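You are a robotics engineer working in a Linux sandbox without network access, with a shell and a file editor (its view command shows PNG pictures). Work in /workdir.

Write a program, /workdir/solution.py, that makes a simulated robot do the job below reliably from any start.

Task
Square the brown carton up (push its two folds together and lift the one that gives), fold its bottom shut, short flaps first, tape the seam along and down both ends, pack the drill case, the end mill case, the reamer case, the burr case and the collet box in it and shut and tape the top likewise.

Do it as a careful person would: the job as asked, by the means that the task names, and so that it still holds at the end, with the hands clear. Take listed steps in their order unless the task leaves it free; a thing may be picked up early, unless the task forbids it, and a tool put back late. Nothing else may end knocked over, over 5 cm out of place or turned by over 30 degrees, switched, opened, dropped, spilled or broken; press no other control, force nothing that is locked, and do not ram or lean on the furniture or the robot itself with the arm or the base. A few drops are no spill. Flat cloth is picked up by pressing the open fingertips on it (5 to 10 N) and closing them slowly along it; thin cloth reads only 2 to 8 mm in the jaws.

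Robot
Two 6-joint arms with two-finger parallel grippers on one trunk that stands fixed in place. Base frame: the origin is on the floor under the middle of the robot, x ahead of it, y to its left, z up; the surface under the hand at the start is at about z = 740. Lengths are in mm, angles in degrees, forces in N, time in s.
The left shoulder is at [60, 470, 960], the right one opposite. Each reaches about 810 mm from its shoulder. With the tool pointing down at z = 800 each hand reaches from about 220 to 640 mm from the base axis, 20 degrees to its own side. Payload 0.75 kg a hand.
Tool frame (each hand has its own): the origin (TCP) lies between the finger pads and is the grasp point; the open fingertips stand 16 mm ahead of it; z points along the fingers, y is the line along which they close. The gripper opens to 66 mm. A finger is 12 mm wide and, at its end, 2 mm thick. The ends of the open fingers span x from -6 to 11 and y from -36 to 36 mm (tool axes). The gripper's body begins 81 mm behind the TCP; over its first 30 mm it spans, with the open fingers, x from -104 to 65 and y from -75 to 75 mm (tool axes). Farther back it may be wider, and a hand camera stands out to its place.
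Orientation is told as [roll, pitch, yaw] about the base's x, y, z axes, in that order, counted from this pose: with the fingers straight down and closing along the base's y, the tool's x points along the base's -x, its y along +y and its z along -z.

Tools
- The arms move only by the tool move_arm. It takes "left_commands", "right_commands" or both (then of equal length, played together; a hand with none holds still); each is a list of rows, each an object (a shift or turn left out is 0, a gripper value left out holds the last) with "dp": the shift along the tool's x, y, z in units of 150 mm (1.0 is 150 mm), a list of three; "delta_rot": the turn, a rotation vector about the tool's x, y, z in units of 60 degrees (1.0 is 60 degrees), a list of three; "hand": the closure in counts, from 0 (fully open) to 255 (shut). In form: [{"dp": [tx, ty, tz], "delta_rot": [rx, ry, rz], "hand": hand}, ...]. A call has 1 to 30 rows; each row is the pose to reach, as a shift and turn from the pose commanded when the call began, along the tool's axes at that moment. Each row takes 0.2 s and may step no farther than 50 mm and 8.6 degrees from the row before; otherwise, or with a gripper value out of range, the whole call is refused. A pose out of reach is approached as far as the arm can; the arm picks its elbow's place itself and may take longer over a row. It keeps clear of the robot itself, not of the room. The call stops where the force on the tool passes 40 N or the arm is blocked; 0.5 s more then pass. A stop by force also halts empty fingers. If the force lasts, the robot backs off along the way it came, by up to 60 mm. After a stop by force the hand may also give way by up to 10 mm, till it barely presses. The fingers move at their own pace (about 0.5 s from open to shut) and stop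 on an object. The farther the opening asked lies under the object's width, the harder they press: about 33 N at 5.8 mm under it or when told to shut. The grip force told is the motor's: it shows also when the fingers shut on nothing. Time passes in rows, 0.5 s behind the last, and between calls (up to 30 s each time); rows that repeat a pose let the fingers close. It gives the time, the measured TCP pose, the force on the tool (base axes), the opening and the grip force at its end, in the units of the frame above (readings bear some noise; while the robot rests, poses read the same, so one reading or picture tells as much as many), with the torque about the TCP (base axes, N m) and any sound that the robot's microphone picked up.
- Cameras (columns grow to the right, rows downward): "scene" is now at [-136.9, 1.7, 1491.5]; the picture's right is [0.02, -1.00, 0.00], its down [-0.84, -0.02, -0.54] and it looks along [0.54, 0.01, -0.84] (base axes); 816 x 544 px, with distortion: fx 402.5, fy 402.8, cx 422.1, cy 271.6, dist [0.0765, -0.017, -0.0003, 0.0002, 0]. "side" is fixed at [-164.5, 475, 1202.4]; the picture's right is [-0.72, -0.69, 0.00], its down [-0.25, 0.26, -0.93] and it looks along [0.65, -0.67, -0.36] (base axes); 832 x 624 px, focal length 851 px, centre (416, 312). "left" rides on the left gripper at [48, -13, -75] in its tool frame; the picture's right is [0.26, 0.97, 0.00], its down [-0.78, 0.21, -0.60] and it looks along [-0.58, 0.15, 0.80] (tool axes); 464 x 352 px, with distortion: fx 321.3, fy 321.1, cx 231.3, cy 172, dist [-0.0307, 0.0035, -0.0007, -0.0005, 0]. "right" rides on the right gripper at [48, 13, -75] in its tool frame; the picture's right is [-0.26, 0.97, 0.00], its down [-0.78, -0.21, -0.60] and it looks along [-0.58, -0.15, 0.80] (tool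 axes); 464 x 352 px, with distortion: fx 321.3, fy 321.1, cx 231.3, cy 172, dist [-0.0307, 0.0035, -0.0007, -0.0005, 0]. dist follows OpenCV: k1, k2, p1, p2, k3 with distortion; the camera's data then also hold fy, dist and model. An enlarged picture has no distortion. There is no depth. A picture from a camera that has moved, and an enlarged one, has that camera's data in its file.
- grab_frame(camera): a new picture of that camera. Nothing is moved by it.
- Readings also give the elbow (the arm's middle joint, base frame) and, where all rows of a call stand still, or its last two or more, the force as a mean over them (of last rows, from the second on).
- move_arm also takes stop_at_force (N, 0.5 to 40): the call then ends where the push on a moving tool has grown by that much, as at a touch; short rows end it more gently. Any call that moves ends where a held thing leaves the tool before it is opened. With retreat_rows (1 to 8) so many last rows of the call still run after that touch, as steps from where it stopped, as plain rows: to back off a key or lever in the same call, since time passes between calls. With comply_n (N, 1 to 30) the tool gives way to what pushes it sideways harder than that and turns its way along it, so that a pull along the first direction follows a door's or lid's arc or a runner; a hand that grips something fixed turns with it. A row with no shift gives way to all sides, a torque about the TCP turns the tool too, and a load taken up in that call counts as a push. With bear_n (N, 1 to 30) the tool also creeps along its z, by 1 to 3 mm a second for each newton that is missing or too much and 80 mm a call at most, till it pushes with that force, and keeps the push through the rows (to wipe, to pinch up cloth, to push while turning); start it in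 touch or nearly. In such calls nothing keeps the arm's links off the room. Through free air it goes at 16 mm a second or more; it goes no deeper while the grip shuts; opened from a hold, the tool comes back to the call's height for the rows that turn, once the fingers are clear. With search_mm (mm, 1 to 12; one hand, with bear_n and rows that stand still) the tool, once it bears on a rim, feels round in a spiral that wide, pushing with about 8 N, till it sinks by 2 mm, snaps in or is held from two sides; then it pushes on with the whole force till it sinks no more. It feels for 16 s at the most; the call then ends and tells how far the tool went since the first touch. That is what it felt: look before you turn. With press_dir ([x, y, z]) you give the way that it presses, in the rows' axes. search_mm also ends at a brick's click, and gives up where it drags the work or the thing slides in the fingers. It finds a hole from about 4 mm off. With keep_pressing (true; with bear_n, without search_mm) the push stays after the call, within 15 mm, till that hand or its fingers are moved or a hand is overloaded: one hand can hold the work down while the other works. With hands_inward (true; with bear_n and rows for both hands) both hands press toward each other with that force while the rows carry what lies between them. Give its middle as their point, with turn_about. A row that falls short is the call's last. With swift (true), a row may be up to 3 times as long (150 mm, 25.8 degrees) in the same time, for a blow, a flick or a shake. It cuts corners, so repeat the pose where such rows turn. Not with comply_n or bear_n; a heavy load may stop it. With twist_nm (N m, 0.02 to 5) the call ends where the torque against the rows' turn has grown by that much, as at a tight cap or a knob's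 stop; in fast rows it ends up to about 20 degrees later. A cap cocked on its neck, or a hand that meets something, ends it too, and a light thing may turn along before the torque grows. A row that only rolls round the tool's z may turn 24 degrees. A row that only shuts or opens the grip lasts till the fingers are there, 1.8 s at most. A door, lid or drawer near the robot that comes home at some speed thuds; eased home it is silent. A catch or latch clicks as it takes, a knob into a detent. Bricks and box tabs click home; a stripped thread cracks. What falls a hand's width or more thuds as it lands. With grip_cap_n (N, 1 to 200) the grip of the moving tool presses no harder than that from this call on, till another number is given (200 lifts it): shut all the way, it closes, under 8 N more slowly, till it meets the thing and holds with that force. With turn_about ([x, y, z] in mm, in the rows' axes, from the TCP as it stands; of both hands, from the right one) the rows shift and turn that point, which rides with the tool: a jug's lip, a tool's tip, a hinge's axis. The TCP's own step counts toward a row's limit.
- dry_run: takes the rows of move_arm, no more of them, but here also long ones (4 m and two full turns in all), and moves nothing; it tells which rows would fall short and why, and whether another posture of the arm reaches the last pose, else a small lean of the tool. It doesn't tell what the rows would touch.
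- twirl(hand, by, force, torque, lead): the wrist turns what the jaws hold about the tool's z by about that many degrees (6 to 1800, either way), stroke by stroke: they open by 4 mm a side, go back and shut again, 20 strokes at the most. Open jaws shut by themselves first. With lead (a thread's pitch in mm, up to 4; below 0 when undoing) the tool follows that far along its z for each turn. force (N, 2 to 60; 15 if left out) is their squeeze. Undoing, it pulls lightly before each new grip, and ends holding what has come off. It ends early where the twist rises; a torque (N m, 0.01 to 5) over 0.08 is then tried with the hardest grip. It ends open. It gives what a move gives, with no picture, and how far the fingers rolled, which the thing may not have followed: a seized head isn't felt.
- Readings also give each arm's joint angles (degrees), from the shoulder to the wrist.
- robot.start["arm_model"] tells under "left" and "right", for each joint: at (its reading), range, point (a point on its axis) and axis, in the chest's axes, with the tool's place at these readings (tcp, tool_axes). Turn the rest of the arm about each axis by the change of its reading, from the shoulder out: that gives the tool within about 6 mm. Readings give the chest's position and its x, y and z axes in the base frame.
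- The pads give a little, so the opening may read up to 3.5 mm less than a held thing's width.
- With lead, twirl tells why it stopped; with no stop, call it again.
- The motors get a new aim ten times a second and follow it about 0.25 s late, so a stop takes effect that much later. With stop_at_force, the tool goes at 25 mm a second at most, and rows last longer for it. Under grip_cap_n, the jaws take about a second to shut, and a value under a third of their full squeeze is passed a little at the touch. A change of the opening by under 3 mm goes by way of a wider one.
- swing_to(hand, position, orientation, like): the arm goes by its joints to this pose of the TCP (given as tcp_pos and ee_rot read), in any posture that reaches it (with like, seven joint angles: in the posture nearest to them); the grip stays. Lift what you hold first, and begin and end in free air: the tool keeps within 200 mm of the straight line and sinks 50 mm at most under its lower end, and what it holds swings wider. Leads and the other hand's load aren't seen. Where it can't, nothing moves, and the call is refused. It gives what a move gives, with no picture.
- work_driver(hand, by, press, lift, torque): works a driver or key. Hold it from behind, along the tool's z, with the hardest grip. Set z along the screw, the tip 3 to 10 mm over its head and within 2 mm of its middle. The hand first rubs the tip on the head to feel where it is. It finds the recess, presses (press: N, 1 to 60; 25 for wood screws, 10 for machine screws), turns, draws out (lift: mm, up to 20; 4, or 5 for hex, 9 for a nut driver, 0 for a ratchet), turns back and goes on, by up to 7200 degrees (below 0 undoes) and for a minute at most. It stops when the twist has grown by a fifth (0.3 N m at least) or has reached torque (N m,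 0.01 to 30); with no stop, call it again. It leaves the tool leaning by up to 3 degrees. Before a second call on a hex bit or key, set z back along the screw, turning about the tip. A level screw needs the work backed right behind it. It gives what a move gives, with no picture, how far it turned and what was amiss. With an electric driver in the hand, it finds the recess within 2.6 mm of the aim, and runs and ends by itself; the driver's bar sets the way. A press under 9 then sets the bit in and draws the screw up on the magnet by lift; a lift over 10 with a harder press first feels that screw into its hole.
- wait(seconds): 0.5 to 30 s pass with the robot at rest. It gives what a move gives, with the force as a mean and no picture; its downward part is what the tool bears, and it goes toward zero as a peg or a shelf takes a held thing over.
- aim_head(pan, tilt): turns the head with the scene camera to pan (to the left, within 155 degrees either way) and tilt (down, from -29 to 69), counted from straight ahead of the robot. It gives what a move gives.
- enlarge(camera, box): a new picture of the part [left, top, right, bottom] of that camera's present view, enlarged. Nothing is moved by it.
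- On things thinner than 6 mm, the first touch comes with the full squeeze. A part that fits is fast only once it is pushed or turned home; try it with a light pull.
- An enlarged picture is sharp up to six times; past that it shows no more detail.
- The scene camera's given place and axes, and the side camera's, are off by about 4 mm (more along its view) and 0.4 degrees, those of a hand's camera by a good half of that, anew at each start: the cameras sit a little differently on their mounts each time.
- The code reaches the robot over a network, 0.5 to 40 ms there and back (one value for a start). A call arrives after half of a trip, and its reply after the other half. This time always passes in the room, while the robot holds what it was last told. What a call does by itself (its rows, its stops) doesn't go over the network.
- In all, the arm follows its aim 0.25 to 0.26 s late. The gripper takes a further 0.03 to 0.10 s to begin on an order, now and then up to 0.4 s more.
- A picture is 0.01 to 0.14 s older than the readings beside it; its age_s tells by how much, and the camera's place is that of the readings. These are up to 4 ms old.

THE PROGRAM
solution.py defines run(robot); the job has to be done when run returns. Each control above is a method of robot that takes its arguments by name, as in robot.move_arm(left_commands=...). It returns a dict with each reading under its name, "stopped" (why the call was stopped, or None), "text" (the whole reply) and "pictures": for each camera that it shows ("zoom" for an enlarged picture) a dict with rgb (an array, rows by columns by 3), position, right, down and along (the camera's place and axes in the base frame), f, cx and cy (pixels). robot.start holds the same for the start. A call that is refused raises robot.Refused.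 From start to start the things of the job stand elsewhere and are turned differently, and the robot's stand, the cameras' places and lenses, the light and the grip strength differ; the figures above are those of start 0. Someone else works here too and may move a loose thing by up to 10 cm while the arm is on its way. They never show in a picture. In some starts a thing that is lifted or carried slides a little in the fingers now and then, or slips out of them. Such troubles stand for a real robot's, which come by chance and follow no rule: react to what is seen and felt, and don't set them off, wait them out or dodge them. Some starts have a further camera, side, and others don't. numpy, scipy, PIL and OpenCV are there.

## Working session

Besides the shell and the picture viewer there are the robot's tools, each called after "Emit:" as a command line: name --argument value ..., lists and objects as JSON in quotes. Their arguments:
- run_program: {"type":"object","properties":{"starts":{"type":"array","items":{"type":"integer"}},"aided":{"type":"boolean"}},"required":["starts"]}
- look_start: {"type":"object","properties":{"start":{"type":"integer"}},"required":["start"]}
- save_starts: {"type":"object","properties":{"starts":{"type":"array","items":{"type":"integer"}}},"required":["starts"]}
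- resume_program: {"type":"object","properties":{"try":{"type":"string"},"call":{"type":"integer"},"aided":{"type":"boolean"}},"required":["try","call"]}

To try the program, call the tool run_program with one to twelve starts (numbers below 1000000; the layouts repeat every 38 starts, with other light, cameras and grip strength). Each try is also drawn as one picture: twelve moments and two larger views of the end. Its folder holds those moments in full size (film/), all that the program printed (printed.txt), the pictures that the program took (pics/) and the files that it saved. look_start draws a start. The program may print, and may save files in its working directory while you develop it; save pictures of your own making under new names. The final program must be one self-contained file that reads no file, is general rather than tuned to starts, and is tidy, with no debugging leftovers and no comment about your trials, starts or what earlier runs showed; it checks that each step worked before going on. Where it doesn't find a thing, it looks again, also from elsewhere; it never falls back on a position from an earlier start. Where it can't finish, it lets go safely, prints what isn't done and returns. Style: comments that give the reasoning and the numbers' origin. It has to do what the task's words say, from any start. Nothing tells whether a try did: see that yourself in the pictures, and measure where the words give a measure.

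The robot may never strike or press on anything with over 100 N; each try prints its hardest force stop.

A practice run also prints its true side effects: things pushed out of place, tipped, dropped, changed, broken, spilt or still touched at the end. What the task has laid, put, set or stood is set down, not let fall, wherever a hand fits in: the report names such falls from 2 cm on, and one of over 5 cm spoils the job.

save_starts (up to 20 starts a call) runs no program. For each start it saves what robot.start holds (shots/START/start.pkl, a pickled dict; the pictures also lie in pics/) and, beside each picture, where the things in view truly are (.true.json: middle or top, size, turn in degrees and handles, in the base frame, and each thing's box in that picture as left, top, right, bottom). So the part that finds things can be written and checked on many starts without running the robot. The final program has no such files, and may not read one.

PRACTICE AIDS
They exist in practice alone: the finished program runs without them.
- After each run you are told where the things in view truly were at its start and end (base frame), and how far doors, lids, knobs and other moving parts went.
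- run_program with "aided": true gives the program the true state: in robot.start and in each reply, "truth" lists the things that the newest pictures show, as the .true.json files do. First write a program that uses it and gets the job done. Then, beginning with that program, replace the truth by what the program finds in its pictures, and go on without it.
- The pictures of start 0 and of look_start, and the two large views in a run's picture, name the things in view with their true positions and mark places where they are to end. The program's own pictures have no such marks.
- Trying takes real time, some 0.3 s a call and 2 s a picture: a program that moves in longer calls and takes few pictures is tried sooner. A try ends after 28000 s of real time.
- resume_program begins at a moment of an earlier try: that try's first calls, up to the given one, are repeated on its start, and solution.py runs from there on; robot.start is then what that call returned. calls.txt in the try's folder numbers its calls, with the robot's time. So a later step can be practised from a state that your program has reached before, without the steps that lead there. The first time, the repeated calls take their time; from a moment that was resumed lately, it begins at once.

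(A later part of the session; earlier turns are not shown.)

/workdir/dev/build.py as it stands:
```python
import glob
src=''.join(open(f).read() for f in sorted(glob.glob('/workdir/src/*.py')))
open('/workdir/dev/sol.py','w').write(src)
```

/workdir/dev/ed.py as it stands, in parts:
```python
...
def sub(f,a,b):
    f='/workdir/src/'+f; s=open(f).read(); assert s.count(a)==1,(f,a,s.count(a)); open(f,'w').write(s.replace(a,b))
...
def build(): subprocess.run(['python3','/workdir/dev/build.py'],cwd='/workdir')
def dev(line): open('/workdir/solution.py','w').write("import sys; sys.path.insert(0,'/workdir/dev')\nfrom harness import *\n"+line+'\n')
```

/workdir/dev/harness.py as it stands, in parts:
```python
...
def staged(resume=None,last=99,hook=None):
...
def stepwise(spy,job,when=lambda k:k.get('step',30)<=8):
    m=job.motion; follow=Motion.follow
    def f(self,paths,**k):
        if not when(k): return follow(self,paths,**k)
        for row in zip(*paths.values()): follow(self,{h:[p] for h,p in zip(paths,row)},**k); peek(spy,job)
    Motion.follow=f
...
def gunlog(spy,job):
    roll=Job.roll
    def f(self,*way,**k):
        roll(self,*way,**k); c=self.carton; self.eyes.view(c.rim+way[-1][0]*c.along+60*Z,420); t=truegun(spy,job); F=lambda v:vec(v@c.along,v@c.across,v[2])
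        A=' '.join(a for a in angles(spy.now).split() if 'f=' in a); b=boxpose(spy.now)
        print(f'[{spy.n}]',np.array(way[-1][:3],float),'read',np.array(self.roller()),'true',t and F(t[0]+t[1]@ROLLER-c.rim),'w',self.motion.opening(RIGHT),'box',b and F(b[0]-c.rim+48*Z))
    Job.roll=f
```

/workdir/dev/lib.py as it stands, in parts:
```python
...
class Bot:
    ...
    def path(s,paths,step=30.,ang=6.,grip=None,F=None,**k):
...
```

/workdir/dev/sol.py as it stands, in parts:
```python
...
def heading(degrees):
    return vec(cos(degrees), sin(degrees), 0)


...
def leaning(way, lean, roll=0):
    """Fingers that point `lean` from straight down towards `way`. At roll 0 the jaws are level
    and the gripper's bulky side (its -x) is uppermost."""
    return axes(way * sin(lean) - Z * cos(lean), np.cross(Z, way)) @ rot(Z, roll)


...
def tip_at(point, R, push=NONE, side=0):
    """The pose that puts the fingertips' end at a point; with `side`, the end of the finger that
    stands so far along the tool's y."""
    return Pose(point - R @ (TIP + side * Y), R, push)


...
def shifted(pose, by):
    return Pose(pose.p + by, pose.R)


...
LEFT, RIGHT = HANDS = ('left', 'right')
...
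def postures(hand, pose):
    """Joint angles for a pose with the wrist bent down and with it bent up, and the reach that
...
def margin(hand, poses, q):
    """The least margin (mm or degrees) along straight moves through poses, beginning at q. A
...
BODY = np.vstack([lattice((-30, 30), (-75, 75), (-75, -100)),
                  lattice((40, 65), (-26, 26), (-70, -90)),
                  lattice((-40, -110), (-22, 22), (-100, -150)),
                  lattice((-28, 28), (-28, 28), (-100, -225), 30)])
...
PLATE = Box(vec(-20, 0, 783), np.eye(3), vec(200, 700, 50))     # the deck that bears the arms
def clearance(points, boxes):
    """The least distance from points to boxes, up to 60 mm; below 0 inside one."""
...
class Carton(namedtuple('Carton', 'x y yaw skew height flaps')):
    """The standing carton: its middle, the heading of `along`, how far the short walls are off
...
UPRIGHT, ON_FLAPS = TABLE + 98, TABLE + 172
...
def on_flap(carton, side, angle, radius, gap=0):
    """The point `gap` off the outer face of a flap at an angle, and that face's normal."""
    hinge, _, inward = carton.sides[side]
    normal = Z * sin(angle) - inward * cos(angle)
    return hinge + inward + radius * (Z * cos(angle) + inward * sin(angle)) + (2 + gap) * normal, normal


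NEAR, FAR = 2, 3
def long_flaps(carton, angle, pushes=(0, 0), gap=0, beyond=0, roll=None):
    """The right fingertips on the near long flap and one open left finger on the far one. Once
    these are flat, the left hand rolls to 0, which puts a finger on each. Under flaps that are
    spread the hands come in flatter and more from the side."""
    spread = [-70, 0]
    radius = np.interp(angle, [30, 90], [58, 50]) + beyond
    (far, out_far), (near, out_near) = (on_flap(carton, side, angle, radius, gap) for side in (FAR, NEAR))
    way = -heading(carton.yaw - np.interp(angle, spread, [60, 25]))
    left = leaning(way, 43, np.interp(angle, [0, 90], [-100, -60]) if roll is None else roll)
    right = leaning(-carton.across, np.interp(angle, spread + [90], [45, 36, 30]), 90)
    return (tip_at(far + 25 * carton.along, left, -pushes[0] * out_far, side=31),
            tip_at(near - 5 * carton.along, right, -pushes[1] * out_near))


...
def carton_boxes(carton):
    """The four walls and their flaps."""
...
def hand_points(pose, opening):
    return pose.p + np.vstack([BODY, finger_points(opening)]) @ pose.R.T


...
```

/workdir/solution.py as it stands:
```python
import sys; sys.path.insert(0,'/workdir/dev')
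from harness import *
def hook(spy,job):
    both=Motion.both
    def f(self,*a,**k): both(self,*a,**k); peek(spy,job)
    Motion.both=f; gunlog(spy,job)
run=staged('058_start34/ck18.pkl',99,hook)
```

```bash
cd /workdir; cat src/c_vision.py; cat dev/harness.py dev/ed.py
```

```text
# ---------------------------------------------------------------------------------------------
# Seeing

# A tint is the logarithms of red over green and of green over blue, less the table top's; shade
# hardly changes it. For each colour: its tint's direction, how far that may be off (halfway to
# the next colour), and the least strength. Orange and card differ in strength alone.
COLOURS = {'red': (5, 22, 0.38), 'orange': (52, 15, 0.46), 'card': (54, 22, 0.17),
           'yellow': (80, 13, 0.5), 'green': (144, 40, 0.27), 'blue': (238, 40, 0.29)}


def ramp(values, low, high):
    return np.clip((values - low) / (high - low), 0, 1)


def block(middle, size):
    corners = np.array([[x, y, z] for x in (-1, 1) for y in (-1, 1) for z in (-1, 1)])
    return vec(*middle) + corners * vec(*size) / 2


def drum(middle, radius, height):
    return np.array([vec(*middle) + radius * heading(angle) + z * Z
                     for angle in range(0, 360, 15) for z in (-height / 2, height / 2)])


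def disc(width):
    return cv2.getStructuringElement(cv2.MORPH_ELLIPSE, (2 * int(width / 2) + 1,) * 2)


def placed(points, place, z=TABLE):
    """Points of a thing that stands at place = (x, y, yaw)."""
    return points @ rot(Z, place[2]).T + vec(place[0], place[1], z)


def maximise(score, guess, steps, rounds=2):
    """Nelder and Mead's search, begun anew with shorter steps since it may stall on a ridge."""
    for scale in 0.5 ** np.arange(rounds):
        simplex = np.vstack([guess, guess + scale * np.diag(steps)])
        guess = minimize(lambda x: -score(x), guess, method='Nelder-Mead',
                         options={'initial_simplex': simplex, 'xatol': 0.15, 'fatol': np.inf,
                                  'maxfev': 90 * len(guess)}).x
    return guess


class View:
    """An enlarged picture, which has no distortion, with its camera and its colours."""

    def __init__(self, picture, white=None):
        self.position = picture['position']
        self.frame = np.column_stack([picture[name] for name in ('right', 'down', 'along')])
        self.f, self.centre = picture['f'], vec(picture['cx'], picture['cy'])
        image = cv2.GaussianBlur(picture['rgb'].astype(np.float32), (0, 0), 0.7) + 4
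        tint, level = -np.diff(np.log(image), axis=2), image.max(2)
        self.white = self.table_colour(tint, level) if white is None else white
        tint -= self.white[:2]
        self.strength, self.hue = cv2.cartToPolar(tint[..., 0], tint[..., 1], angleInDegrees=True)
        self.level = level / np.float32(self.white[2])
        self.shape = level.shape

    @staticmethod
    def table_colour(tint, level):
        """The commonest of the bright and nearly grey colours."""
        tint, level, white = tint[::3, ::3], level[::3, ::3], vec(0.02, 0.1)
        for radius in (0.2, 0.1, 0.06):
            near = ((np.linalg.norm(tint - white, axis=2) < radius)
                    & (level > 0.6 * np.percentile(level, 95)))
            if near.sum() < 50:
                raise Trouble('the table is not in view')
            white = np.median(tint[near], axis=0)
        return np.r_[white, np.median(level[near])]

    def remounted(self, error):
        """The same picture from a camera shifted and turned by `error`, in its own axes."""
        view = copy(self)
        view.position = self.position + self.frame @ error[:3]
        view.frame = self.frame @ Rotation.from_rotvec(error[3:], degrees=True).as_matrix()
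        return view

    def pixels(self, points):
        local = (np.atleast_2d(points) - self.position) @ self.frame
        return self.centre + self.f * local[:, :2] / np.maximum(local[:, 2:], 10)

    def point(self, pixel, z):
        """Where the ray through a pixel meets the height z."""
        ray = self.frame @ np.r_[(pixel - self.centre) / self.f, 1]
        return self.position + ray * (z - self.position[2]) / ray[2]

    def scale(self, point):
        """Pixels for each mm at a point."""
        return self.f / ((point - self.position) @ self.frame[:, 2])

    def taken_over(self, other, mask):
        """A mask of the table in another view, redrawn for this one."""
        square = block((450, 0, TABLE), (200, 200, 0))[::2]
        warp = cv2.getPerspectiveTransform(np.float32(other.pixels(square)), np.float32(self.pixels(square)))
        return cv2.warpPerspective(mask, warp, self.shape[::-1], flags=cv2.INTER_NEAREST)

    def coloured(self, *names, fade=1):
        """From 0 to 1: how surely each pixel has one of the colours, or `fade` of its strength."""
        best = 0
        for hue, off, least in (COLOURS[name] for name in names):
            best = np.maximum(best, ramp(self.strength / fade, 0.7 * least, 1.3 * least)
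                              * ramp(np.abs(wrap(self.hue - hue)), off + 4, off - 4))
        return best * ramp(self.level, 0.08, 0.16)

    def dark(self):
        """From 0 to 1: the robot's own grey, which is under half as bright as the table."""
        return ramp(self.level, 0.55, 0.4) * ramp(self.strength, 0.3, 0.2)

    def evidence(self, *names, fade=1):
        """1 for the colours, -1 for others, and 0 where the robot may hide something."""
        match = self.coloured(*names, fade=fade)
        return (match - (1 - match) * (1 - self.dark())).astype(np.float32)

    def outline(self, *solids):
        """A mask of the convex solids, each given by its corners."""
        mask = np.zeros(self.shape, np.uint8)
        for corners in solids:
            hull = cv2.convexHull(np.int32(np.clip(self.pixels(corners), -4000, 4000) * 16))
            cv2.fillConvexPoly(mask, hull, 1, shift=4)
        return mask

    def total(self, evidence, *solids):
        """The evidence within the solids' outline, and the outline's area."""
        mask = self.outline(*solids)
        area = cv2.countNonZero(mask)
        return cv2.mean(evidence, mask)[0] * area, max(area, 1)

    def blobs(self, mask, z, least):
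        """The middles of a mask's patches of over `least` mm2, taken to lie at the height z."""
        _, _, stats, middles = cv2.connectedComponentsWithStats(np.uint8(mask))
        points = [self.point(middle, z) for middle in middles[1:]]
        return [point for point, area in zip(points, stats[1:, 4])
                if area > least * self.scale(point) ** 2 and 150 < point[0] < 800]


# The cases in the order of packing: colour, and length, width and height. A white label covers
# four fifths of each lid's length and width.
CASES = {'drill case': ('blue', vec(110, 45, 22)), 'end mill case': ('orange', vec(105, 40, 24)),
         'reamer case': ('green', vec(120, 26, 26)), 'burr case': ('red', vec(85, 36, 20)),
         'collet box': ('yellow', vec(45, 45, 48))}


def find_case(view, name, near=None):
    """The place of a case on the table, or None. The label and its rim tell it from the tape
    roll, the gun's handle and the drawings on the leaflet, which have the same colours."""
    colour, size = CASES[name]
    body, halo = block(size * Z / 2, size), block(size * Z / 2, size + 12)
    lid, label = block(size * Z, size * (1, 1, 0)), block(size * Z, size * (0.8, 0.75, 0))
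    evidence, hidden = view.evidence(colour), view.dark() > 0.5
    tinted = (view.strength > 0.15) & (np.abs(wrap(view.hue - COLOURS[colour][0])) < 30)

    def score(place):
        return (view.total(evidence, placed(body, place))[0]
                - 1.5 * view.total(evidence, placed(label, place))[0])

    def best_turn(middle):
        return max((vec(*middle[:2], yaw) for yaw in range(0, 180, 10)), key=score)

    def quality(place):
        masks = [view.outline(placed(solid, place)) > 0 for solid in (label, lid, body, halo)]
        if masks[1].sum() < 0.4 * size[0] * size[1] * view.scale(vec(*place[:2], TABLE)) ** 2:
            return -1
        rim, around = masks[1] & ~masks[0] & ~hidden, masks[3] & ~masks[2]
        return min(np.sum(tinted[rim]) / (rim.sum() + 20) - 0.2,
                   np.mean(view.strength[masks[0]] < 0.2), np.mean(evidence[around] < 0.5) - 0.3)

    patches = cv2.morphologyEx(np.uint8(evidence > 0), cv2.MORPH_CLOSE, np.ones((5, 5)))
    middles = view.blobs(patches, TABLE + 0.7 * size[2], 300) + ([] if near is None else [near])
    places = [maximise(score, best_turn(maximise(score, guess, vec(6, 6, 6), 1)), vec(4, 4, 5))
              for guess in sorted(map(best_turn, middles), key=quality)[-3:]]
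    best = max(places, key=quality, default=None)
    return best if best is not None and quality(best) > 0.4 else None


# The tape gun lies on its side. Its frame has its origin 29 mm over the table, x from the handle
# to the roller and z up. Handle, tape roll and hub, with their colours:
GUN_HEIGHT = TABLE + 29
GUN_PARTS = [(block((-91, -17.5, 0), (122, 20, 34)), ('blue',)),
             (drum((41.5, 7, 0), 55, 50), ('orange', 'blue')),
             (drum((41.5, 7, 25), 37, 1), ('blue',))]


def find_gun(view):
    evidence = [view.evidence(*colours) for _, colours in GUN_PARTS]

    def totals(place):
        return np.array([view.total(part, placed(solid, place, GUN_HEIGHT))
                         for part, (solid, _) in zip(evidence, GUN_PARTS)])

    guesses = [vec(*(hub - rot(Z, yaw) @ vec(41.5, 7, 0))[:2], yaw)
               for hub in view.blobs(evidence[2] > 0, GUN_HEIGHT + 25, 1200)
               for yaw in range(-180, 180, 10)]
    if not guesses:
        return None
    place = maximise(lambda x: totals(x)[:, 0].sum(),
                     max(guesses, key=lambda x: totals(x)[:, 0].sum()), vec(5, 5, 4))
    found, areas = totals(place).T
    return place if (found / areas).min() > 0.4 else None


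def find_grip(view, pose, grip):
    """Where the tool at a pose holds the gun, in the gun's frame, or None. The flat jaws leave
    the handle free to slide and lean between them. The hanging gun is seen at a grazing angle,
    where sheen halves its colours."""
    evidence = [view.evidence(*colours, fade=0.5) for _, colours in GUN_PARTS]

    def slid(by):
        return Pose(grip.p + vec(by[0], 0, by[1]), rot(Y, by[2]) @ grip.R)

    def totals(held):
        return np.array([view.total(part, pose.p + (solid - held.p) @ held.R @ pose.R.T)
                         for part, (solid, _) in zip(evidence, GUN_PARTS)])

    def score(by):
        return totals(slid(by))[:, 0].sum()

    guess = max((vec(x, 0, lean) for x in range(-20, 21, 10) for lean in range(-20, 21, 4)), key=score)
    held = slid(maximise(score, guess, vec(6, 4, 3)))
    found, areas = totals(held).T
    return held if (found / areas)[1:].min() > 0.2 else None


# The carton's walls, between their creases, and its flaps.
LONG, SHORT, DEPTH = 200.0, 150.0, 96.0
LONG_FLAP, SHORT_FLAP = 75.0, 70.0
FLAPS = (SHORT_FLAP, SHORT_FLAP, LONG_FLAP, LONG_FLAP)
SHEET = block((0, 0, 5), (LONG + SHORT, DEPTH + 2 * LONG_FLAP, 6))      # all of it, lying flat


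def find_flat(view):
    """The middle of the flat carton, and the heading from its left fold to its right one when
    its print is upright. The slots between the flaps lie 25 mm to the left of the middle."""
    evidence = view.evidence('card')
    slots = [block((-25, side * 85, 10), (14, 50, 0)) for side in (-1, 1)]

    def score(place):
        return view.total(evidence, placed(SHEET, place))[0]

    def slot_depth(place):
        width = int(15 * view.scale(vec(*place[:2], TABLE)))
        lines = cv2.morphologyEx(view.level, cv2.MORPH_BLACKHAT, np.ones((width, width)))
        return view.total(lines, *(placed(slot, place) for slot in slots))[0]

    guesses = [vec(*middle[:2], yaw) for middle in view.blobs(evidence > 0, TABLE + 8, 25000)
               for yaw in range(0, 180, 10)]
    if not guesses:
        return None
    place = maximise(score, max(guesses, key=score), vec(10, 10, 5))
    whole = cv2.contourArea(cv2.convexHull(np.float32(view.pixels(placed(SHEET, place)))))
    if score(place) < 0.65 * whole:
        return None
    place = max(place, place + vec(0, 0, 180), key=slot_depth)
    return vec(*place[:2], wrap(place[2]))


class Carton(namedtuple('Carton', 'x y yaw skew height flaps')):
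    """The standing carton: its middle, the heading of `along`, how far the short walls are off
    square, the rim's height, and the upper flaps' angles inward from upright. These are in the
    order of `sides`: the short ones of the left and the right hand, the near and the far one."""

    @property
    def rim(self):
        return vec(self.x, self.y, self.height)

    @property
    def along(self):
        return heading(self.yaw)

    @property
    def across(self):
        return heading(self.yaw + 90)

    @property
    def sides(self):
        """For each wall: the middle of its top edge, half of that edge, and the way inward."""
        long, short = (LONG / 2 + 2) * self.along, (SHORT / 2 + 2) * heading(self.yaw + 90 + self.skew)
        ends = [(self.rim + k * long, short, -k * heading(self.yaw + self.skew)) for k in (1, -1)]
        return ends + [(self.rim + k * short, long, -k * self.across) for k in (1, -1)]

    def solids(self):
        middle, half, _ = self.sides[0]
        corners = [self.rim + 1.02 * (i * (middle - self.rim) + j * half) for i in (-1, 1) for j in (-1, 1)]
        body = np.vstack([corners, np.array(corners) + (TABLE - self.height) * Z])
        return [body] + [
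            np.array([hinge + 0.98 * i * half + j * length * (Z * cos(angle) + inward * sin(angle))
                      for i in (-1, 1) for j in (0, 1)])
            for (hinge, half, inward), angle, length in zip(self.sides, self.flaps, FLAPS)]


def fit_carton(view, evidence, solids, guess, steps):
    """The values (x, y, yaw, skew) whose solids cover the card best, or None. The search begins
    on a grid, since the carton may have been moved by 10 cm."""
    def score(values):
        return view.total(evidence, *solids(values))[0]

    grid = [guess + (x, y, yaw, 0) for x in range(-100, 101, 25) for y in range(-100, 101, 25)
            for yaw in (-25, 0, 25)]
    values = maximise(score, max(grid, key=score), steps)
    inside = evidence[view.outline(*solids(values)) > 0]
    seen = inside.size > 0 and np.mean(inside > 0.5) > 0.35 and np.mean(inside < -0.5) < 0.12
    return values if seen else None


def find_flat_again(view, evidence, guess):
    values = fit_carton(view, evidence, lambda x: [placed(SHEET, x)], np.r_[guess, 0], vec(10, 10, 5, 1))
    return None if values is None else values[:3]


def lying_middle(values):
    """The middle of the squared carton that still lies on a long wall; its short walls lean
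    by `skew` towards its heading."""
    return vec(*values[:2], TABLE + 2 + (SHORT / 2 + 2) * cos(values[3]))


def find_lying(view, evidence, guess):
    def solids(values):
        wall = (SHORT / 2 + 3.5) * (Z * cos(values[3]) + X * sin(values[3]))
        corners = [i * (LONG / 2 + 3.5) * X + j * wall + k * (DEPTH / 2 + LONG_FLAP) * Y
                   for i in (-1, 1) for j in (-1, 1) for k in (-1, 1)]
        return [placed(np.array(corners), values, lying_middle(values)[2])]

    return fit_carton(view, evidence, solids, guess, vec(10, 10, 6, 10))


def find_standing(view, evidence, guess):
    """Walls and flaps are fitted in turn. A flap whose outline lies within the rest gives no
    evidence, and keeps the angle of the guess."""
    def walls(carton):
        values = fit_carton(view, evidence, lambda x: Carton(*x, *carton[4:]).solids(),
                            vec(*carton[:4]), vec(8, 8, 5, 6))
        return None if values is None else Carton(*values, *carton[4:])

    def with_flap(carton, side, angle):
        return carton._replace(flaps=carton.flaps[:side] + (angle,) + carton.flaps[side + 1:])

    carton, doubt = guess, 3 * view.scale(guess.rim) ** 2        # mm2 for each degree
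    for _ in range(3):
        before, carton = carton, walls(carton) or carton
        for side in range(4):
            carton = max((with_flap(carton, side, angle) for angle in range(-110, 111, 5)),
                         key=lambda option: view.total(evidence, *option.solids())[0]
                         - doubt * abs(option.flaps[side] - guess.flaps[side]))
        if np.abs(np.subtract(carton.flaps, before.flaps)).max() <= 5:
            break
    return walls(carton)


def find_tips(view, pose, empty):
    """The pixels where the ends of the open fingers are seen, by their side in the tool's y.
    Each makes a dark wedge, once the opening in its frame is filled, with lighter all round.
    What was as dark in the view `empty`, taken with the arms at rest, is no finger."""
    sides, scale = (-34, 34), view.scale(pose.p)
    ends = view.pixels([tip_of(pose, side) for side in sides])
    near, pattern = np.zeros(view.shape, np.uint8), np.zeros(view.shape, np.float32)
    for side, end in zip(sides, ends):
        cv2.circle(near, np.int32(end).tolist(), int(26 * scale), 1, -1)
        finger = finger_points(66)
        finger = finger[finger[:, 1] * side > 0]
        inner = finger * (1, 0, 1) + (side - np.sign(side)) * Y
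        pattern += view.outline(pose.p + np.vstack([finger, inner]) @ pose.R.T)
    pattern = np.float32(near * (1.5 * np.minimum(pattern, 1) - 0.5))
    murky = cv2.dilate(view.taken_over(empty, np.uint8((empty.level < 0.65) & (empty.strength < 0.4))),
                       disc(4 * scale))
    dark = np.uint8((view.level < 0.55) & (view.strength < 0.3) & (murky == 0))
    dark = cv2.morphologyEx(dark, cv2.MORPH_OPEN, disc(1.2 * scale))
    reach = int(35 * scale)                 # the fingers have been seen up to 25 mm off
    filled = np.pad(np.float32(cv2.morphologyEx(dark, cv2.MORPH_CLOSE, disc(14 * scale))), reach)
    _, best, _, corner = cv2.minMaxLoc(cv2.matchTemplate(filled, pattern, cv2.TM_CCORR))
    if best < 0.4 * pattern[pattern > 0].sum() + 1:
        return {}
    _, patches, stats, _ = cv2.connectedComponentsWithStats(dark)
    pixels, found = np.argwhere((dark > 0) & (stats[patches, 4] > 60 * scale ** 2))[:, ::-1], {}
    for side, end in zip(sides, ends):
        close = pixels[np.linalg.norm(pixels - (end + corner - reach), axis=1) < 16 * scale]
        ahead = close @ unit(end - view.pixels(tip_of(pose, side) - pose.R[:, 2])[0])
        if len(close):
            tip = close[ahead > ahead.max() - 3 * scale].mean(0)
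            if cv2.getRectSubPix(murky * 255, (int(8 * scale),) * 2, tip).mean() < 10:
                found[side] = tip
    return found


class TableMap:
    """Where the table is clear, in cells of 5 mm: the smooth, pale patch round the things of the
    job, and the places that these take up. It ends at the table's edges and at the dark lines
    under the leaflet and the parcels."""
    CELL, CORNER, SHAPE = 5.0, vec(200, -800), (120, 270)

    def __init__(self, view, things):
        shade = cv2.GaussianBlur(np.log(view.level), (0, 0), 1.2)
        slope = np.hypot(*np.gradient(shade)) * view.scale(vec(450, 0, TABLE))     # for each mm
        clear = np.uint8((slope < 0.012) & (view.strength < 0.1) & (view.level > 0.6))
        taken = cv2.dilate(view.outline(*things), np.ones((15, 15)))
        cells = np.dstack([*np.indices(self.SHAPE) * self.CELL, np.full(self.SHAPE, TABLE)])
        pixels = np.float32(view.pixels(cells.reshape(-1, 3) + np.r_[self.CORNER, 0]))
        clear, taken = (cv2.remap(mask, pixels.reshape(*self.SHAPE, 2), None, cv2.INTER_NEAREST)
                        for mask in (cv2.erode(clear, np.ones((3, 3))), taken))
        _, patches = cv2.connectedComponents(cv2.morphologyEx(clear, cv2.MORPH_OPEN, np.ones((4, 4))))
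        around = np.bincount(patches[:70][cv2.dilate(taken, np.ones((9, 9)))[:70] > 0])
        table = np.isin(patches, np.flatnonzero(around[1:] > 20) + 1) | (taken > 0)
        self.table = cv2.morphologyEx(np.uint8(table), cv2.MORPH_CLOSE, np.ones((3, 3)))

    def cells(self, points):
        cells = np.int32(np.round((points[:, :2] - self.CORNER) / self.CELL))
        return tuple(np.clip(cells, 0, np.subtract(self.SHAPE, 1)).T)

    def room(self, passing):
        """For each cell, the distance to the end of the clear table or to what passes over it."""
        busy = np.zeros_like(self.table)
        busy[self.cells(passing)] = 1
        free = self.table & ~cv2.morphologyEx(busy, cv2.MORPH_CLOSE, np.ones((9, 9)))
        return self.CELL * cv2.distanceTransform(free, cv2.DIST_L2, 5)

    def behind(self):
        """Boxes for whatever stands behind the clear table: a parcel (95 mm high), or the
        leaflet (265 mm), which leans back."""
        boxes = []
        for first in range(0, self.SHAPE[1], 6):
            depths = [68 + np.argmin(column[68:]) for column in self.table[:, first:first + 6].T
                      if column[:68].sum() > 40]
            if depths:
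                x, y = self.CORNER + self.CELL * vec(np.median(depths), first + 2.5)
                boxes += [Box(vec(max(x, 560) + 200 + back, y, TABLE), np.eye(3), vec(200, 15, height))
                          for back, height in ((0, 95), (45, 265))]
        return boxes
"""dev only: logs truth, counts calls, saves checkpoints"""
import glob,sys,os,pickle,contextlib,traceback,time; sys.path.insert(0,'/workdir/dev')
import sol
from sol import *
np.set_printoptions(precision=1,suppress=True,linewidth=220)
class Spy:
    def __init__(s,robot,n=0,start=None):
        s.r=robot; s.n=n; s.start=start or robot.start; s.Refused=robot.Refused; s.now={}; s.truth={}; s.clock=0; s.watch=None; s.pics=[]; s.q=None
    def __getattr__(s,name):
        def f(**k):
            s.n+=1; r=getattr(s.r,name)(**k); s.clock=r.get('clock',s.clock)
            if r.get('truth') and r.get('pictures'):
                t=r['truth']; s.now={x['name']:x for x in (t['things'] if isinstance(t,dict) else t)}; s.truth.update(s.now)
            if 'left_tcp_pos' in r: s.q={h:np.delete(r[h+'_joint angles'],2) for h in HANDS}
            if name=='enlarge': s.pics.append((s.n,{a:b for a,b in r['pictures']['zoom'].items() if a!='rgb'},dict(s.now),s.q))
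            odd=[l for l in r['text'].split('\n') if 'heard' in l or 'reach' in l]
            if odd or r.get('stopped'): print(f'  [{s.n}] NOTE',' | '.join(odd)[:120],r.get('stopped') and r['stopped'][:100])
            if name=='move_arm' and s.watch: s.watch(r)
            return r
        return f
def angles(T):
    o={k.replace('brown carton ',''):v['now'] for k,v in T.items() if 'now' in v}; c=T.get('brown carton',{})
    return f"T {c.get('centre')} {c.get('yaw')} {c.get('tilt')} "+' '.join(''.join(w[0] for w in k.split())+'=%g'%v for k,v in sorted(o.items()))
def boxpose(now):
    T={k.replace('brown carton','').strip():v for k,v in now.items() if k.startswith('brown')}
    th=[T[k]['now'] for k in ('left wall','right wall') if k in T]+[180-T[k]['now'] for k in ('back wall',) if k in T]
    th=th[0] if th else 90; d=vec(cos(th),0,sin(th)); e=vec(-sin(th),0,cos(th))
    W={'front':-75*d-2*Z,'back':75*d+2*Z,'left':-100*X+2*e,'right':100*X-2*e}; P=[];Q=[]
    for k,v in T.items():
        w=k.split()
        if k=='': P.append(W['front']);Q.append(v['centre'])
        elif w[-1]=='wall': P.append(W[w[0]]);Q.append(v['centre'])
        elif w[-1]=='flap': P.append(W[w[0]]+Y*(48 if w[0] in('front','back') else 45)*(1 if w[1]=='top' else -1));Q.append(v['pivot'])
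    if len(P)<3: return None
    P=np.array(P,float);Q=np.array(Q,float); R=Rotation.align_vectors(Q-Q.mean(0),P-P.mean(0))[0].as_matrix()
    return Q.mean(0)-R@P.mean(0),R,th
def logged(fn):
    def run(robot):
        with open('log.txt','w',buffering=1) as f, contextlib.redirect_stdout(f):
            spy=Spy(robot)
            try: fn(spy)
            except Exception: traceback.print_exc(file=f)
            pickle.dump(spy.pics,open('pics.pkl','wb'))
    return run
def report(spy,job,tag):
    v=job.eyes.view(vec(420,-60,800),620); b=boxpose(spy.now); print(f'== [{spy.n}] {tag} t={spy.clock:.0f} cpu={time.process_time():.0f} heard',job.motion.heard[-60:]); job.motion.heard=''
    print('   ',angles(spy.now)[2:]); 
    if b: print('    true',b[0],'yaw %.1f'%azimuth(b[1][:,0]),'up',b[1][:,1],'th',b[2],'| seen',np.array([*job.carton[:5],*job.carton.flaps]) if job.carton else job.lying if job.lying is not None else job.flat)
def save(spy,job,i):
    r=job.motion.robot; job.motion.robot=None; pickle.dump((spy.n,i,job,spy.truth),open(f'ck{i}.pkl','wb')); job.motion.robot=r
def staged(resume=None,last=99,hook=None):
    @logged
    def run(spy):
        i=0
        if resume:
            spy.n,i,job,spy.truth=pickle.load(open(glob.glob('/workdir/runs/'+resume)[0],'rb')); job.motion.robot=spy; i+=1; [a.__dict__.setdefault('guessed',True) for a in job.motion.arms.values()]
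        else: job=Job(spy)
        if hook: hook(spy,job)
        for i,(step,*args) in list(enumerate(job.steps()))[i:last+1]:
            try: step(*args)
            except Trouble as t:
                traceback.print_exc(limit=3,file=sys.stdout); report(spy,job,'FAILED'); return
            report(spy,job,f'{i} {step.__name__}{args}'); save(spy,job,i)
    return run
def peek(spy,job,tag='',width=450):
    c=job.carton; m=job.motion; job.eyes.view(c.rim,width); b=boxpose(spy.now); F=lambda v:vec(v@c.along,v@c.across,v[2])
    A=angles(spy.now).split(); A=[a for a in A if '=' in a and 'w=' not in a]
    print(f'[{spy.n}] {tag}',' '.join(A),'box',b and F(b[0]-c.rim+48*Z),b and '%.0f'%wrap(azimuth(b[1][:,0])-c.yaw,180),b and '%.0f'%np.degrees(np.arccos(min(1,abs(b[1][2,1])))),'lag',*[F(m.lag(h)) for h in HANDS],'F',*['%.0f'%np.linalg.norm(m.goal(h).push[:3]) for h in HANDS])
def stepwise(spy,job,when=lambda k:k.get('step',30)<=8):
    m=job.motion; follow=Motion.follow
    def f(self,paths,**k):
        if not when(k): return follow(self,paths,**k)
        for row in zip(*paths.values()): follow(self,{h:[p] for h,p in zip(paths,row)},**k); peek(spy,job)
    Motion.follow=f
def truegun(spy,job):
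    g=spy.now.get('blue tape gun')
    if not g: return None
    P=job.motion.pose(RIGHT); G=P.R@job.grip.R.T; C=vec(*g['centre'])
    a=unit(G@vec(-93,-17.5,0)); d=unit(vec(*g['handles'][0])-C); return C,Rotation.from_rotvec(np.cross(a,d)).as_matrix()@G
def gunlog(spy,job):
    roll=Job.roll
    def f(self,*way,**k):
        roll(self,*way,**k); c=self.carton; self.eyes.view(c.rim+way[-1][0]*c.along+60*Z,420); t=truegun(spy,job); F=lambda v:vec(v@c.along,v@c.across,v[2])
        A=' '.join(a for a in angles(spy.now).split() if 'f=' in a); b=boxpose(spy.now)
        print(f'[{spy.n}]',np.array(way[-1][:3],float),'read',np.array(self.roller()),'true',t and F(t[0]+t[1]@ROLLER-c.rim),'w',self.motion.opening(RIGHT),'box',b and F(b[0]-c.rim+48*Z))
    Job.roll=f
import subprocess
def sub(f,a,b):
    f='/workdir/src/'+f; s=open(f).read(); assert s.count(a)==1,(f,a,s.count(a)); open(f,'w').write(s.replace(a,b))
def between(f,a,b,new):
    """replace from marker a up to (not including) marker b"""
    f='/workdir/src/'+f; s=open(f).read(); assert s.count(a)==1,(f,a,s.count(a)); i=s.index(a); j=s.index(b,i+1) if b else len(s); open(f,'w').write(s[:i]+new+s[j:])
def build(): subprocess.run(['python3','/workdir/dev/build.py'],cwd='/workdir')
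def dev(line): open('/workdir/solution.py','w').write("import sys; sys.path.insert(0,'/workdir/dev')\nfrom harness import *\n"+line+'\n')
```

```bash
cd /workdir/dev; cat > t20.py <<'E'
from sol import *
np.set_printoptions(precision=0,suppress=True,linewidth=200)
c=Carton(388,-87,139.5,0,UPRIGHT,(70,70,-65,-60))
first=-90
near=long_flaps(c,first,gap=20,beyond=40)
route=[[shifted(p,50*Z) for p in near],near,long_flaps(c,first)]+[long_flaps(c,a) for a in (-70,-50,-30,0,45,90)]+[long_flaps(c,90,roll=0)]
for h,i in zip(HANDS,(0,1)):
    print(h)
    for r in route:
        qs,sp=postures(h,r[i]); print(r[i].p,qs[0],'%.0f'%sp,'plate %.0f'%clearance(hand_points(r[i],0),[PLATE]))
E
python3 t20.py; cat ../runs/059_start34/log.txt | tail -20; ls ../runs | tail -5
```

```text
left
[488.  49. 898.] [32. 44. 64. 46. 62. 13.] 63 plate 60
[488.  49. 848.] [32. 48. 66. 48. 58.  8.] 69 plate 60
[462.  19. 868.] [37. 45. 67. 48. 56. 12.] 71 plate 60
[460.  17. 888.] [37. 43. 67. 46. 58. 15.] 69 plate 60
[456.  11. 906.] [39. 38. 73. 45. 49. 24.] 86 plate 60
[448.   1. 919.] [42. 34. 78. 41. 40. 36.] 99 plate 60
[432. -18. 928.] [49. 30. 82. 24. 28. 66.] 111 plate 60
[396. -54. 912.] [55. 33. 81. 17. 25. 56.] 108 plate 60
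[378. -65. 871.] [58. 36. 83. 17. 18. 38.] 115 plate 60
[354. -56. 854.] [ 59.  35.  90.  19.  13. -23.] 137 plate 60
right
[ 274. -233.  877.] [ 47. -10. 155. 169.  11. -81.] 419 plate 44
[ 274. -233.  827.] [ 47.   5. 157. 176.  27. -88.] 428 plate 2
[ 300. -203.  847.] [ 47.   4. 149. 175.  18. -87.] 386 plate 31
[ 302. -201.  867.] [ 47.  -0. 148. 172.  12. -84.] 380 plate 45
[ 308. -193.  886.] [ 47.  -3. 143. 149.   3. -60.] 358 plate 60
[ 318. -181.  900.] [ 48.  -3. 137.  12.   6.  77.] 331 plate 60
[ 337. -159.  909.] [ 48.   1. 128.   4.  15.  85.] 287 plate 60
[ 364. -128.  892.] [ 48.  10. 118.   2.  19.  87.] 243 plate 60
[ 372. -118.  854.] [ 48.  18. 115.   2.  18.  87.] 230 plate 60
[ 372. -118.  854.] [ 48.  18. 115.   2.  18.  87.] 230 plate 60
Traceback (most recent call last):
  File "/workdir/dev/harness.py", line 60, in run
    try: step(*args)
         ~~~~^^^^^^^
  File "/workdir/dev/sol.py", line 1646, in fold_long_flaps
    carton = self.carton = self.approach(self.look, lambda carton: by_hand(route(carton)), {LEFT: 60, RIGHT: 0})
                           ~~~~~~~~~~~~~^^^^^^^^^^^^^^^^^^^^^^^^^^^^^^^^^^^^^^^^^^^^^^^^^^^^^^^^^^^^^^^^^^^^^^^^
  File "/workdir/dev/sol.py", line 1428, in approach
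    self.motion.begin(route(found), jaws)
    ~~~~~~~~~~~~~~~~~^^^^^^^^^^^^^^^^^^^^
sol.Trouble: the right hand cannot work at [ 373. -119.  854.]
== [503] FAILED t=0 cpu=3 heard 
    [438.0, -24.0, 790.0] -41.0 90 btf=-68.9 ftf=-63.4 rtf=78.9
    true [389.  -83.9 790. ] yaw -39.4 up [ 0. -0.  1.] th 90 | seen [388.4 -87.  139.5   0.8 838.   70.   70.  -65.  -60. ]
055_start34
056_start34
057_start34
058_start34
059_start34
```

```bash
cd /workdir/dev; cat > t20.py <<'E'
from sol import *
import itertools
np.set_printoptions(precision=0,suppress=True,linewidth=200)
def right(carton,angle,s,leans,roll,gap=0,beyond=0):
    radius = np.interp(angle, [30, 90], [58, 50]) + beyond
    near,out=on_flap(carton,NEAR,angle,radius,gap)
    R=leaning(heading(carton.yaw-90+np.interp(angle,[-70,0,90],s)),np.interp(angle,[-70,0,90],leans),roll)
    return tip_at(near-5*carton.along,R)
res=[]
for s0,s1,s2 in itertools.product((-45,-35,-25,25,35,45),(-30,-15,0,15,30),(0,)):
  for l0 in (45,52,58):
    for roll in (90,60,120):
      worst=[99,99,99,99,99]
      for c in (Carton(388,-87,139.5,0,UPRIGHT,(70,70,-65,-60)),Carton(370,-100,146,0,UPRIGHT,(70,70,-65,-60)),Carton(400,-70,134,0,UPRIGHT,(70,70,-65,-60))):
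        f=lambda a,**k: right(c,a,(s0,s1,s2),(l0,36,30),roll,**k)
        near=f(-90,gap=20,beyond=40); route=[shifted(near,50*Z),near]+[f(a) for a in range(-90,91,15)]
        q=postures(RIGHT,route[0])[0][0]
        w=[margin(RIGHT,route,q),min(postures(RIGHT,r)[0][0][4] for r in route),min(clearance(hand_points(r,0),[PLATE]) for r in route),
           min(clearance(hand_points(r,0),carton_boxes(c)) for r in route[:3]),min(clearance(r.p+BODY@r.R.T,carton_boxes(c._replace(flaps=(70,70,max(a,-65),max(a,-65))))) for r,a in zip(route[2:],range(-90,91,15)))]
        worst=np.minimum(worst,w)
      res.append((min(worst[0]+5,worst[1],worst[2],worst[3]+8,worst[4]),s0,s1,s2,l0,roll,worst))
for r in sorted(res,key=lambda r:-r[0])[:20]: print(r)
E
python3 t20.py
```

```text
(np.float64(11.402696355825407), 25, 15, 0, 58, 90, array([ 8., 14., 11.,  4., 41.]))
(np.float64(11.323449239790266), 35, 15, 0, 58, 120, array([ 9., 16., 15.,  3., 32.]))
(np.float64(11.323449239790266), 35, 30, 0, 58, 120, array([ 8., 17., 15.,  3., 32.]))
(np.float64(10.423251492810259), 25, 30, 0, 58, 90, array([ 5., 17., 11.,  4., 41.]))
(np.float64(10.163865808573984), 35, 15, 0, 45, 60, array([ 7., 17., 37.,  2., 29.]))
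(np.float64(10.163865808573984), 35, 30, 0, 45, 60, array([16., 17., 37.,  2., 29.]))
(np.float64(10.004681148281694), 35, 0, 0, 45, 60, array([ 5., 11., 37.,  2., 29.]))
(np.float64(9.495674945595532), 25, 15, 0, 45, 60, array([ 6., 15., 26.,  1., 40.]))
(np.float64(9.495674945595532), 25, 30, 0, 45, 60, array([12., 17., 26.,  1., 40.]))
(np.float64(9.113482972164778), 35, 15, 0, 52, 120, array([14., 16., 18.,  1., 34.]))
(np.float64(9.113482972164778), 35, 30, 0, 52, 120, array([12., 17., 18.,  1., 34.]))
(np.float64(8.879714318976852), 25, 30, 0, 52, 90, array([ 9., 17., 19.,  1., 41.]))
(np.float64(8.528720028986612), 45, 0, 0, 52, 60, array([ 5., 10., 42.,  1., 14.]))
(np.float64(8.528720028986612), 45, 15, 0, 52, 60, array([14., 17., 42.,  1., 14.]))
(np.float64(8.528720028986612), 45, 30, 0, 52, 60, array([13., 17., 42.,  1., 14.]))
(np.float64(8.402116911968925), 45, 15, 0, 45, 60, array([17., 17., 47.,  0., 15.]))
(np.float64(8.402116911968925), 45, 30, 0, 45, 60, array([17., 17., 47.,  0., 15.]))
(np.float64(8.31242141780125), 45, 15, 0, 58, 90, array([10., 17., 35.,  0., 24.]))
(np.float64(8.31242141780125), 45, 30, 0, 58, 90, array([19., 17., 35.,  0., 24.]))
(np.float64(8.274711437831746), 35, 15, 0, 58, 90, array([10., 16., 22.,  0., 36.]))
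```

```bash
cd /workdir/dev; python3 - <<'E'
from ed import *
sub('e_paths.py',"""    right = leaning(-carton.across, np.interp(angle, spread + [90], [45, 36, 30]), 90)
""","""    way = heading(carton.yaw - np.interp(angle, spread + [90], [52, 65, 90]))
    right = leaning(way, np.interp(angle, spread + [90], [54, 37, 30]), 85)
""")
build()
E
cat > t20.py <<'E'
from sol import *
np.set_printoptions(precision=0,suppress=True,linewidth=200)
for c in (Carton(388,-87,139.5,0,UPRIGHT,(70,70,-65,-60)),Carton(370,-100,146,0,UPRIGHT,(70,70,-65,-60)),Carton(400,-70,134,0,UPRIGHT,(70,70,-65,-60)),Carton(385,-85,140,0,ON_FLAPS,(70,70,0,0))):
    first=-90 if c.height<900 else 0
    near=long_flaps(c,first,gap=20,beyond=40)
    route=[[shifted(p,50*Z) for p in near],near,long_flaps(c,first)]+[long_flaps(c,a) for a in range(first,91,15)]+[long_flaps(c,90,roll=0)]
    for h,i in zip(HANDS,(0,1)):
        P=[r[i] for r in route]; q=postures(h,P[0])[0][0]
        print(h,'%.0f'%margin(h,P,q),np.array([postures(h,p)[0][0][4] for p in P]),np.array([clearance(hand_points(p,60-60*i),carton_boxes(c)+[PLATE]) for p in P[:3]]))
    print('hands',np.array([np.linalg.norm(hand_points(r[0],60)[:,None]-hand_points(r[1],0),axis=2).min() for r in route]))
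E
python3 t20.py; python3 - <<'E'
import sys; sys.path.insert(0,'/workdir/dev')
from ed import *
dev("run=staged('058_start34/ck18.pkl',22,lambda s,j:(stepwise(s,j,lambda k:k.get('step',30)==8),gunlog(s,j)))")
E
```

```text
left 21 [62. 58. 56. 56. 57. 53. 47. 40. 33. 28. 27. 26. 25. 23. 21. 18. 13.] [30.  2. 19.]
right 13 [49. 50. 47. 47. 47. 43. 37. 33. 30. 29. 27. 24. 22. 20. 19. 18. 18.] [24. 36. -1.]
hands [310. 310. 231. 231. 228. 220. 207. 189. 159. 124.  91.  58.  29.  14.   9.   7.  28.]
left 18 [51. 47. 46. 46. 47. 43. 37. 31. 26. 23. 24. 24. 23. 21. 20. 18. 13.] [30.  2. 19.]
right 16 [56. 54. 52. 52. 52. 49. 45. 40. 37. 35. 31. 28. 25. 22. 19. 17. 17.] [24. 37. -1.]
hands [310. 310. 231. 231. 228. 220. 207. 189. 159. 124.  91.  58.  29.  14.   9.   7.  28.]
left 15 [73. 68. 65. 65. 66. 62. 55. 47. 40. 33. 32. 30. 28. 26. 24. 22. 16.] [30.  2. 19.]
right 9 [42. 46. 42. 42. 41. 36. 30. 26. 24. 24. 23. 22. 21. 20. 20. 20. 20.] [24. 28. -1.]
hands [310. 310. 231. 231. 228. 220. 207. 189. 159. 124.  91.  58.  29.  14.   9.   7.  28.]
left 25 [55. 45. 38. 38. 38. 37. 35. 33. 31. 28. 23.] [60. 27. -1.]
right 20 [56. 47. 40. 40. 38. 37. 35. 33. 32. 31. 31.] [60. 28. -2.]
hands [159. 159. 124. 124.  91.  58.  29.  14.   9.   7.  28.]
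```

Emit:
resume_program --try "058_start34" --call 501 --aided true

```text
start 34: the program ran to its end; ended at 1063 s after 40 calls; force stops 0; side effects: pk carton back top is still touched; pk carton front top is still touched; picture: runs/060_start34/film.png
truly, at the start (base frame, mm): brown carton middle [416.0, -64.0, 742.0], turned -77.0 degrees; drill case middle [472.0, 144.0, 751.0], turned -87.0 degrees; brown carton inside top [375.0, -74.0, 818.0], turned -77.0 degrees; end mill case middle [502.0, 323.0, 752.0], turned -127.0 degrees; reamer case middle [638.0, 231.0, 753.0], turned 14.0 degrees; burr case middle [320.0, 191.0, 750.0], turned -66.0 degrees; collet box middle [614.0, 320.0, 764.0], turned -37.0 degrees; brown carton left bottom flap middle [330.0, -58.0, 748.0], turned to 0.0 degrees (shut 90.0, open 0.0); brown carton front bottom flap middle [332.0, -84.0, 742.0], turned to 0.0 degrees (shut 90.0, open 0.0); brown carton back bottom flap middle [366.0, -230.0, 751.0], turned to 0.0 degrees (shut 90.0, open 0.0); brown carton left wall middle [411.0, -40.0, 748.0], turned to 2.0 degrees (shut 90.0, open 0.0); brown carton back wall middle [450.0, -210.0, 751.0], turned to 178.0 degrees (shut 90.0, open 0.0); brown carton left top flap middle [491.0, -21.0, 748.0], turned to 0.0 degrees (shut 90.0, open 0.0); brown carton front top flap middle [500.0, -45.0, 742.0], turned to 0.0 degrees (shut 90.0, open 0.0); brown carton back top flap middle [534.0, -191.0, 751.0], turned to 0.0 degrees (shut 90.0, open 0.0)
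truly, at the end (base frame, mm): brown carton middle [437.0, -18.0, 790.0], turned -35.0 degrees; drill case middle [457.0, -106.0, 758.0], turned 44.0 degrees; collet box middle [419.0, -47.0, 793.0], turned 52.0 degrees; brown carton back top flap middle [356.0, -138.0, 875.0], turned to 13.2 degrees (shut 90.0, open 0.0); brown carton front top flap middle [434.0, -23.0, 876.0], turned to 8.4 degrees (shut 90.0, open 0.0); brown carton right top flap middle [447.0, -118.0, 841.0], turned to 79.9 degrees (shut 90.0, open 0.0); brown carton back wall middle [351.0, -145.0, 790.0], turned to 90.6 degrees (shut 90.0, open 0.0); brown carton left top flap middle [341.0, -45.0, 844.0], turned to 75.7 degrees (shut 90.0, open 0.0); brown carton right wall middle [478.0, -140.0, 790.0], turned to 89.4 degrees (shut 90.0, open 0.0); brown carton left wall middle [310.0, -24.0, 790.0], turned to 89.4 degrees (shut 90.0, open 0.0); brown carton front bottom flap middle [415.0, -50.0, 742.0], turned to 90.0 degrees (shut 90.0, open 0.0); brown carton left bottom flap middle [342.0, -46.0, 745.0], turned to 89.7 degrees (shut 90.0, open 0.0); leaflet middle [759.0, -80.0, 873.0], turned -107.0 degrees; blue tape gun middle [562.0, -467.0, 769.0], turned 6.0 degrees
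truly, parts that move: brown carton left bottom flap turns from 90 (shut) to 0 (open) degrees: 0 at the start, 0 to 89.7 on the way, 89.7 at the end; brown carton front bottom flap turns from 90 (shut) to 0 (open) degrees: 0 at the start, 0 to 90 on the way, 90 at the end; brown carton back bottom flap turns from 90 (shut) to 0 (open) degrees: 0 at the start, 0 to 90 on the way, 90 at the end; brown carton left wall turns from 90 (shut) to 0 (open) degrees: 2 at the start, 2 to 89.4 on the way, 89.4 at the end; brown carton back wall turns from 90 (shut) to 0 (open) degrees: 178 at the start, 90.5 to 178 on the way, 90.6 at the end; brown carton left top flap turns from 90 (shut) to 0 (open) degrees: 0 at the start, 0 to 75.7 on the way, 75.7 at the end; brown carton front top flap turns from 90 (shut) to 0 (open) degrees: 0 at the start, -69.4 to 9.4 on the way, 8.4 at the end; brown carton back top flap turns from 90 (shut) to 0 (open) degrees: 0 at the start, -68.9 to 13.3 on the way, 13.2 at the end
```

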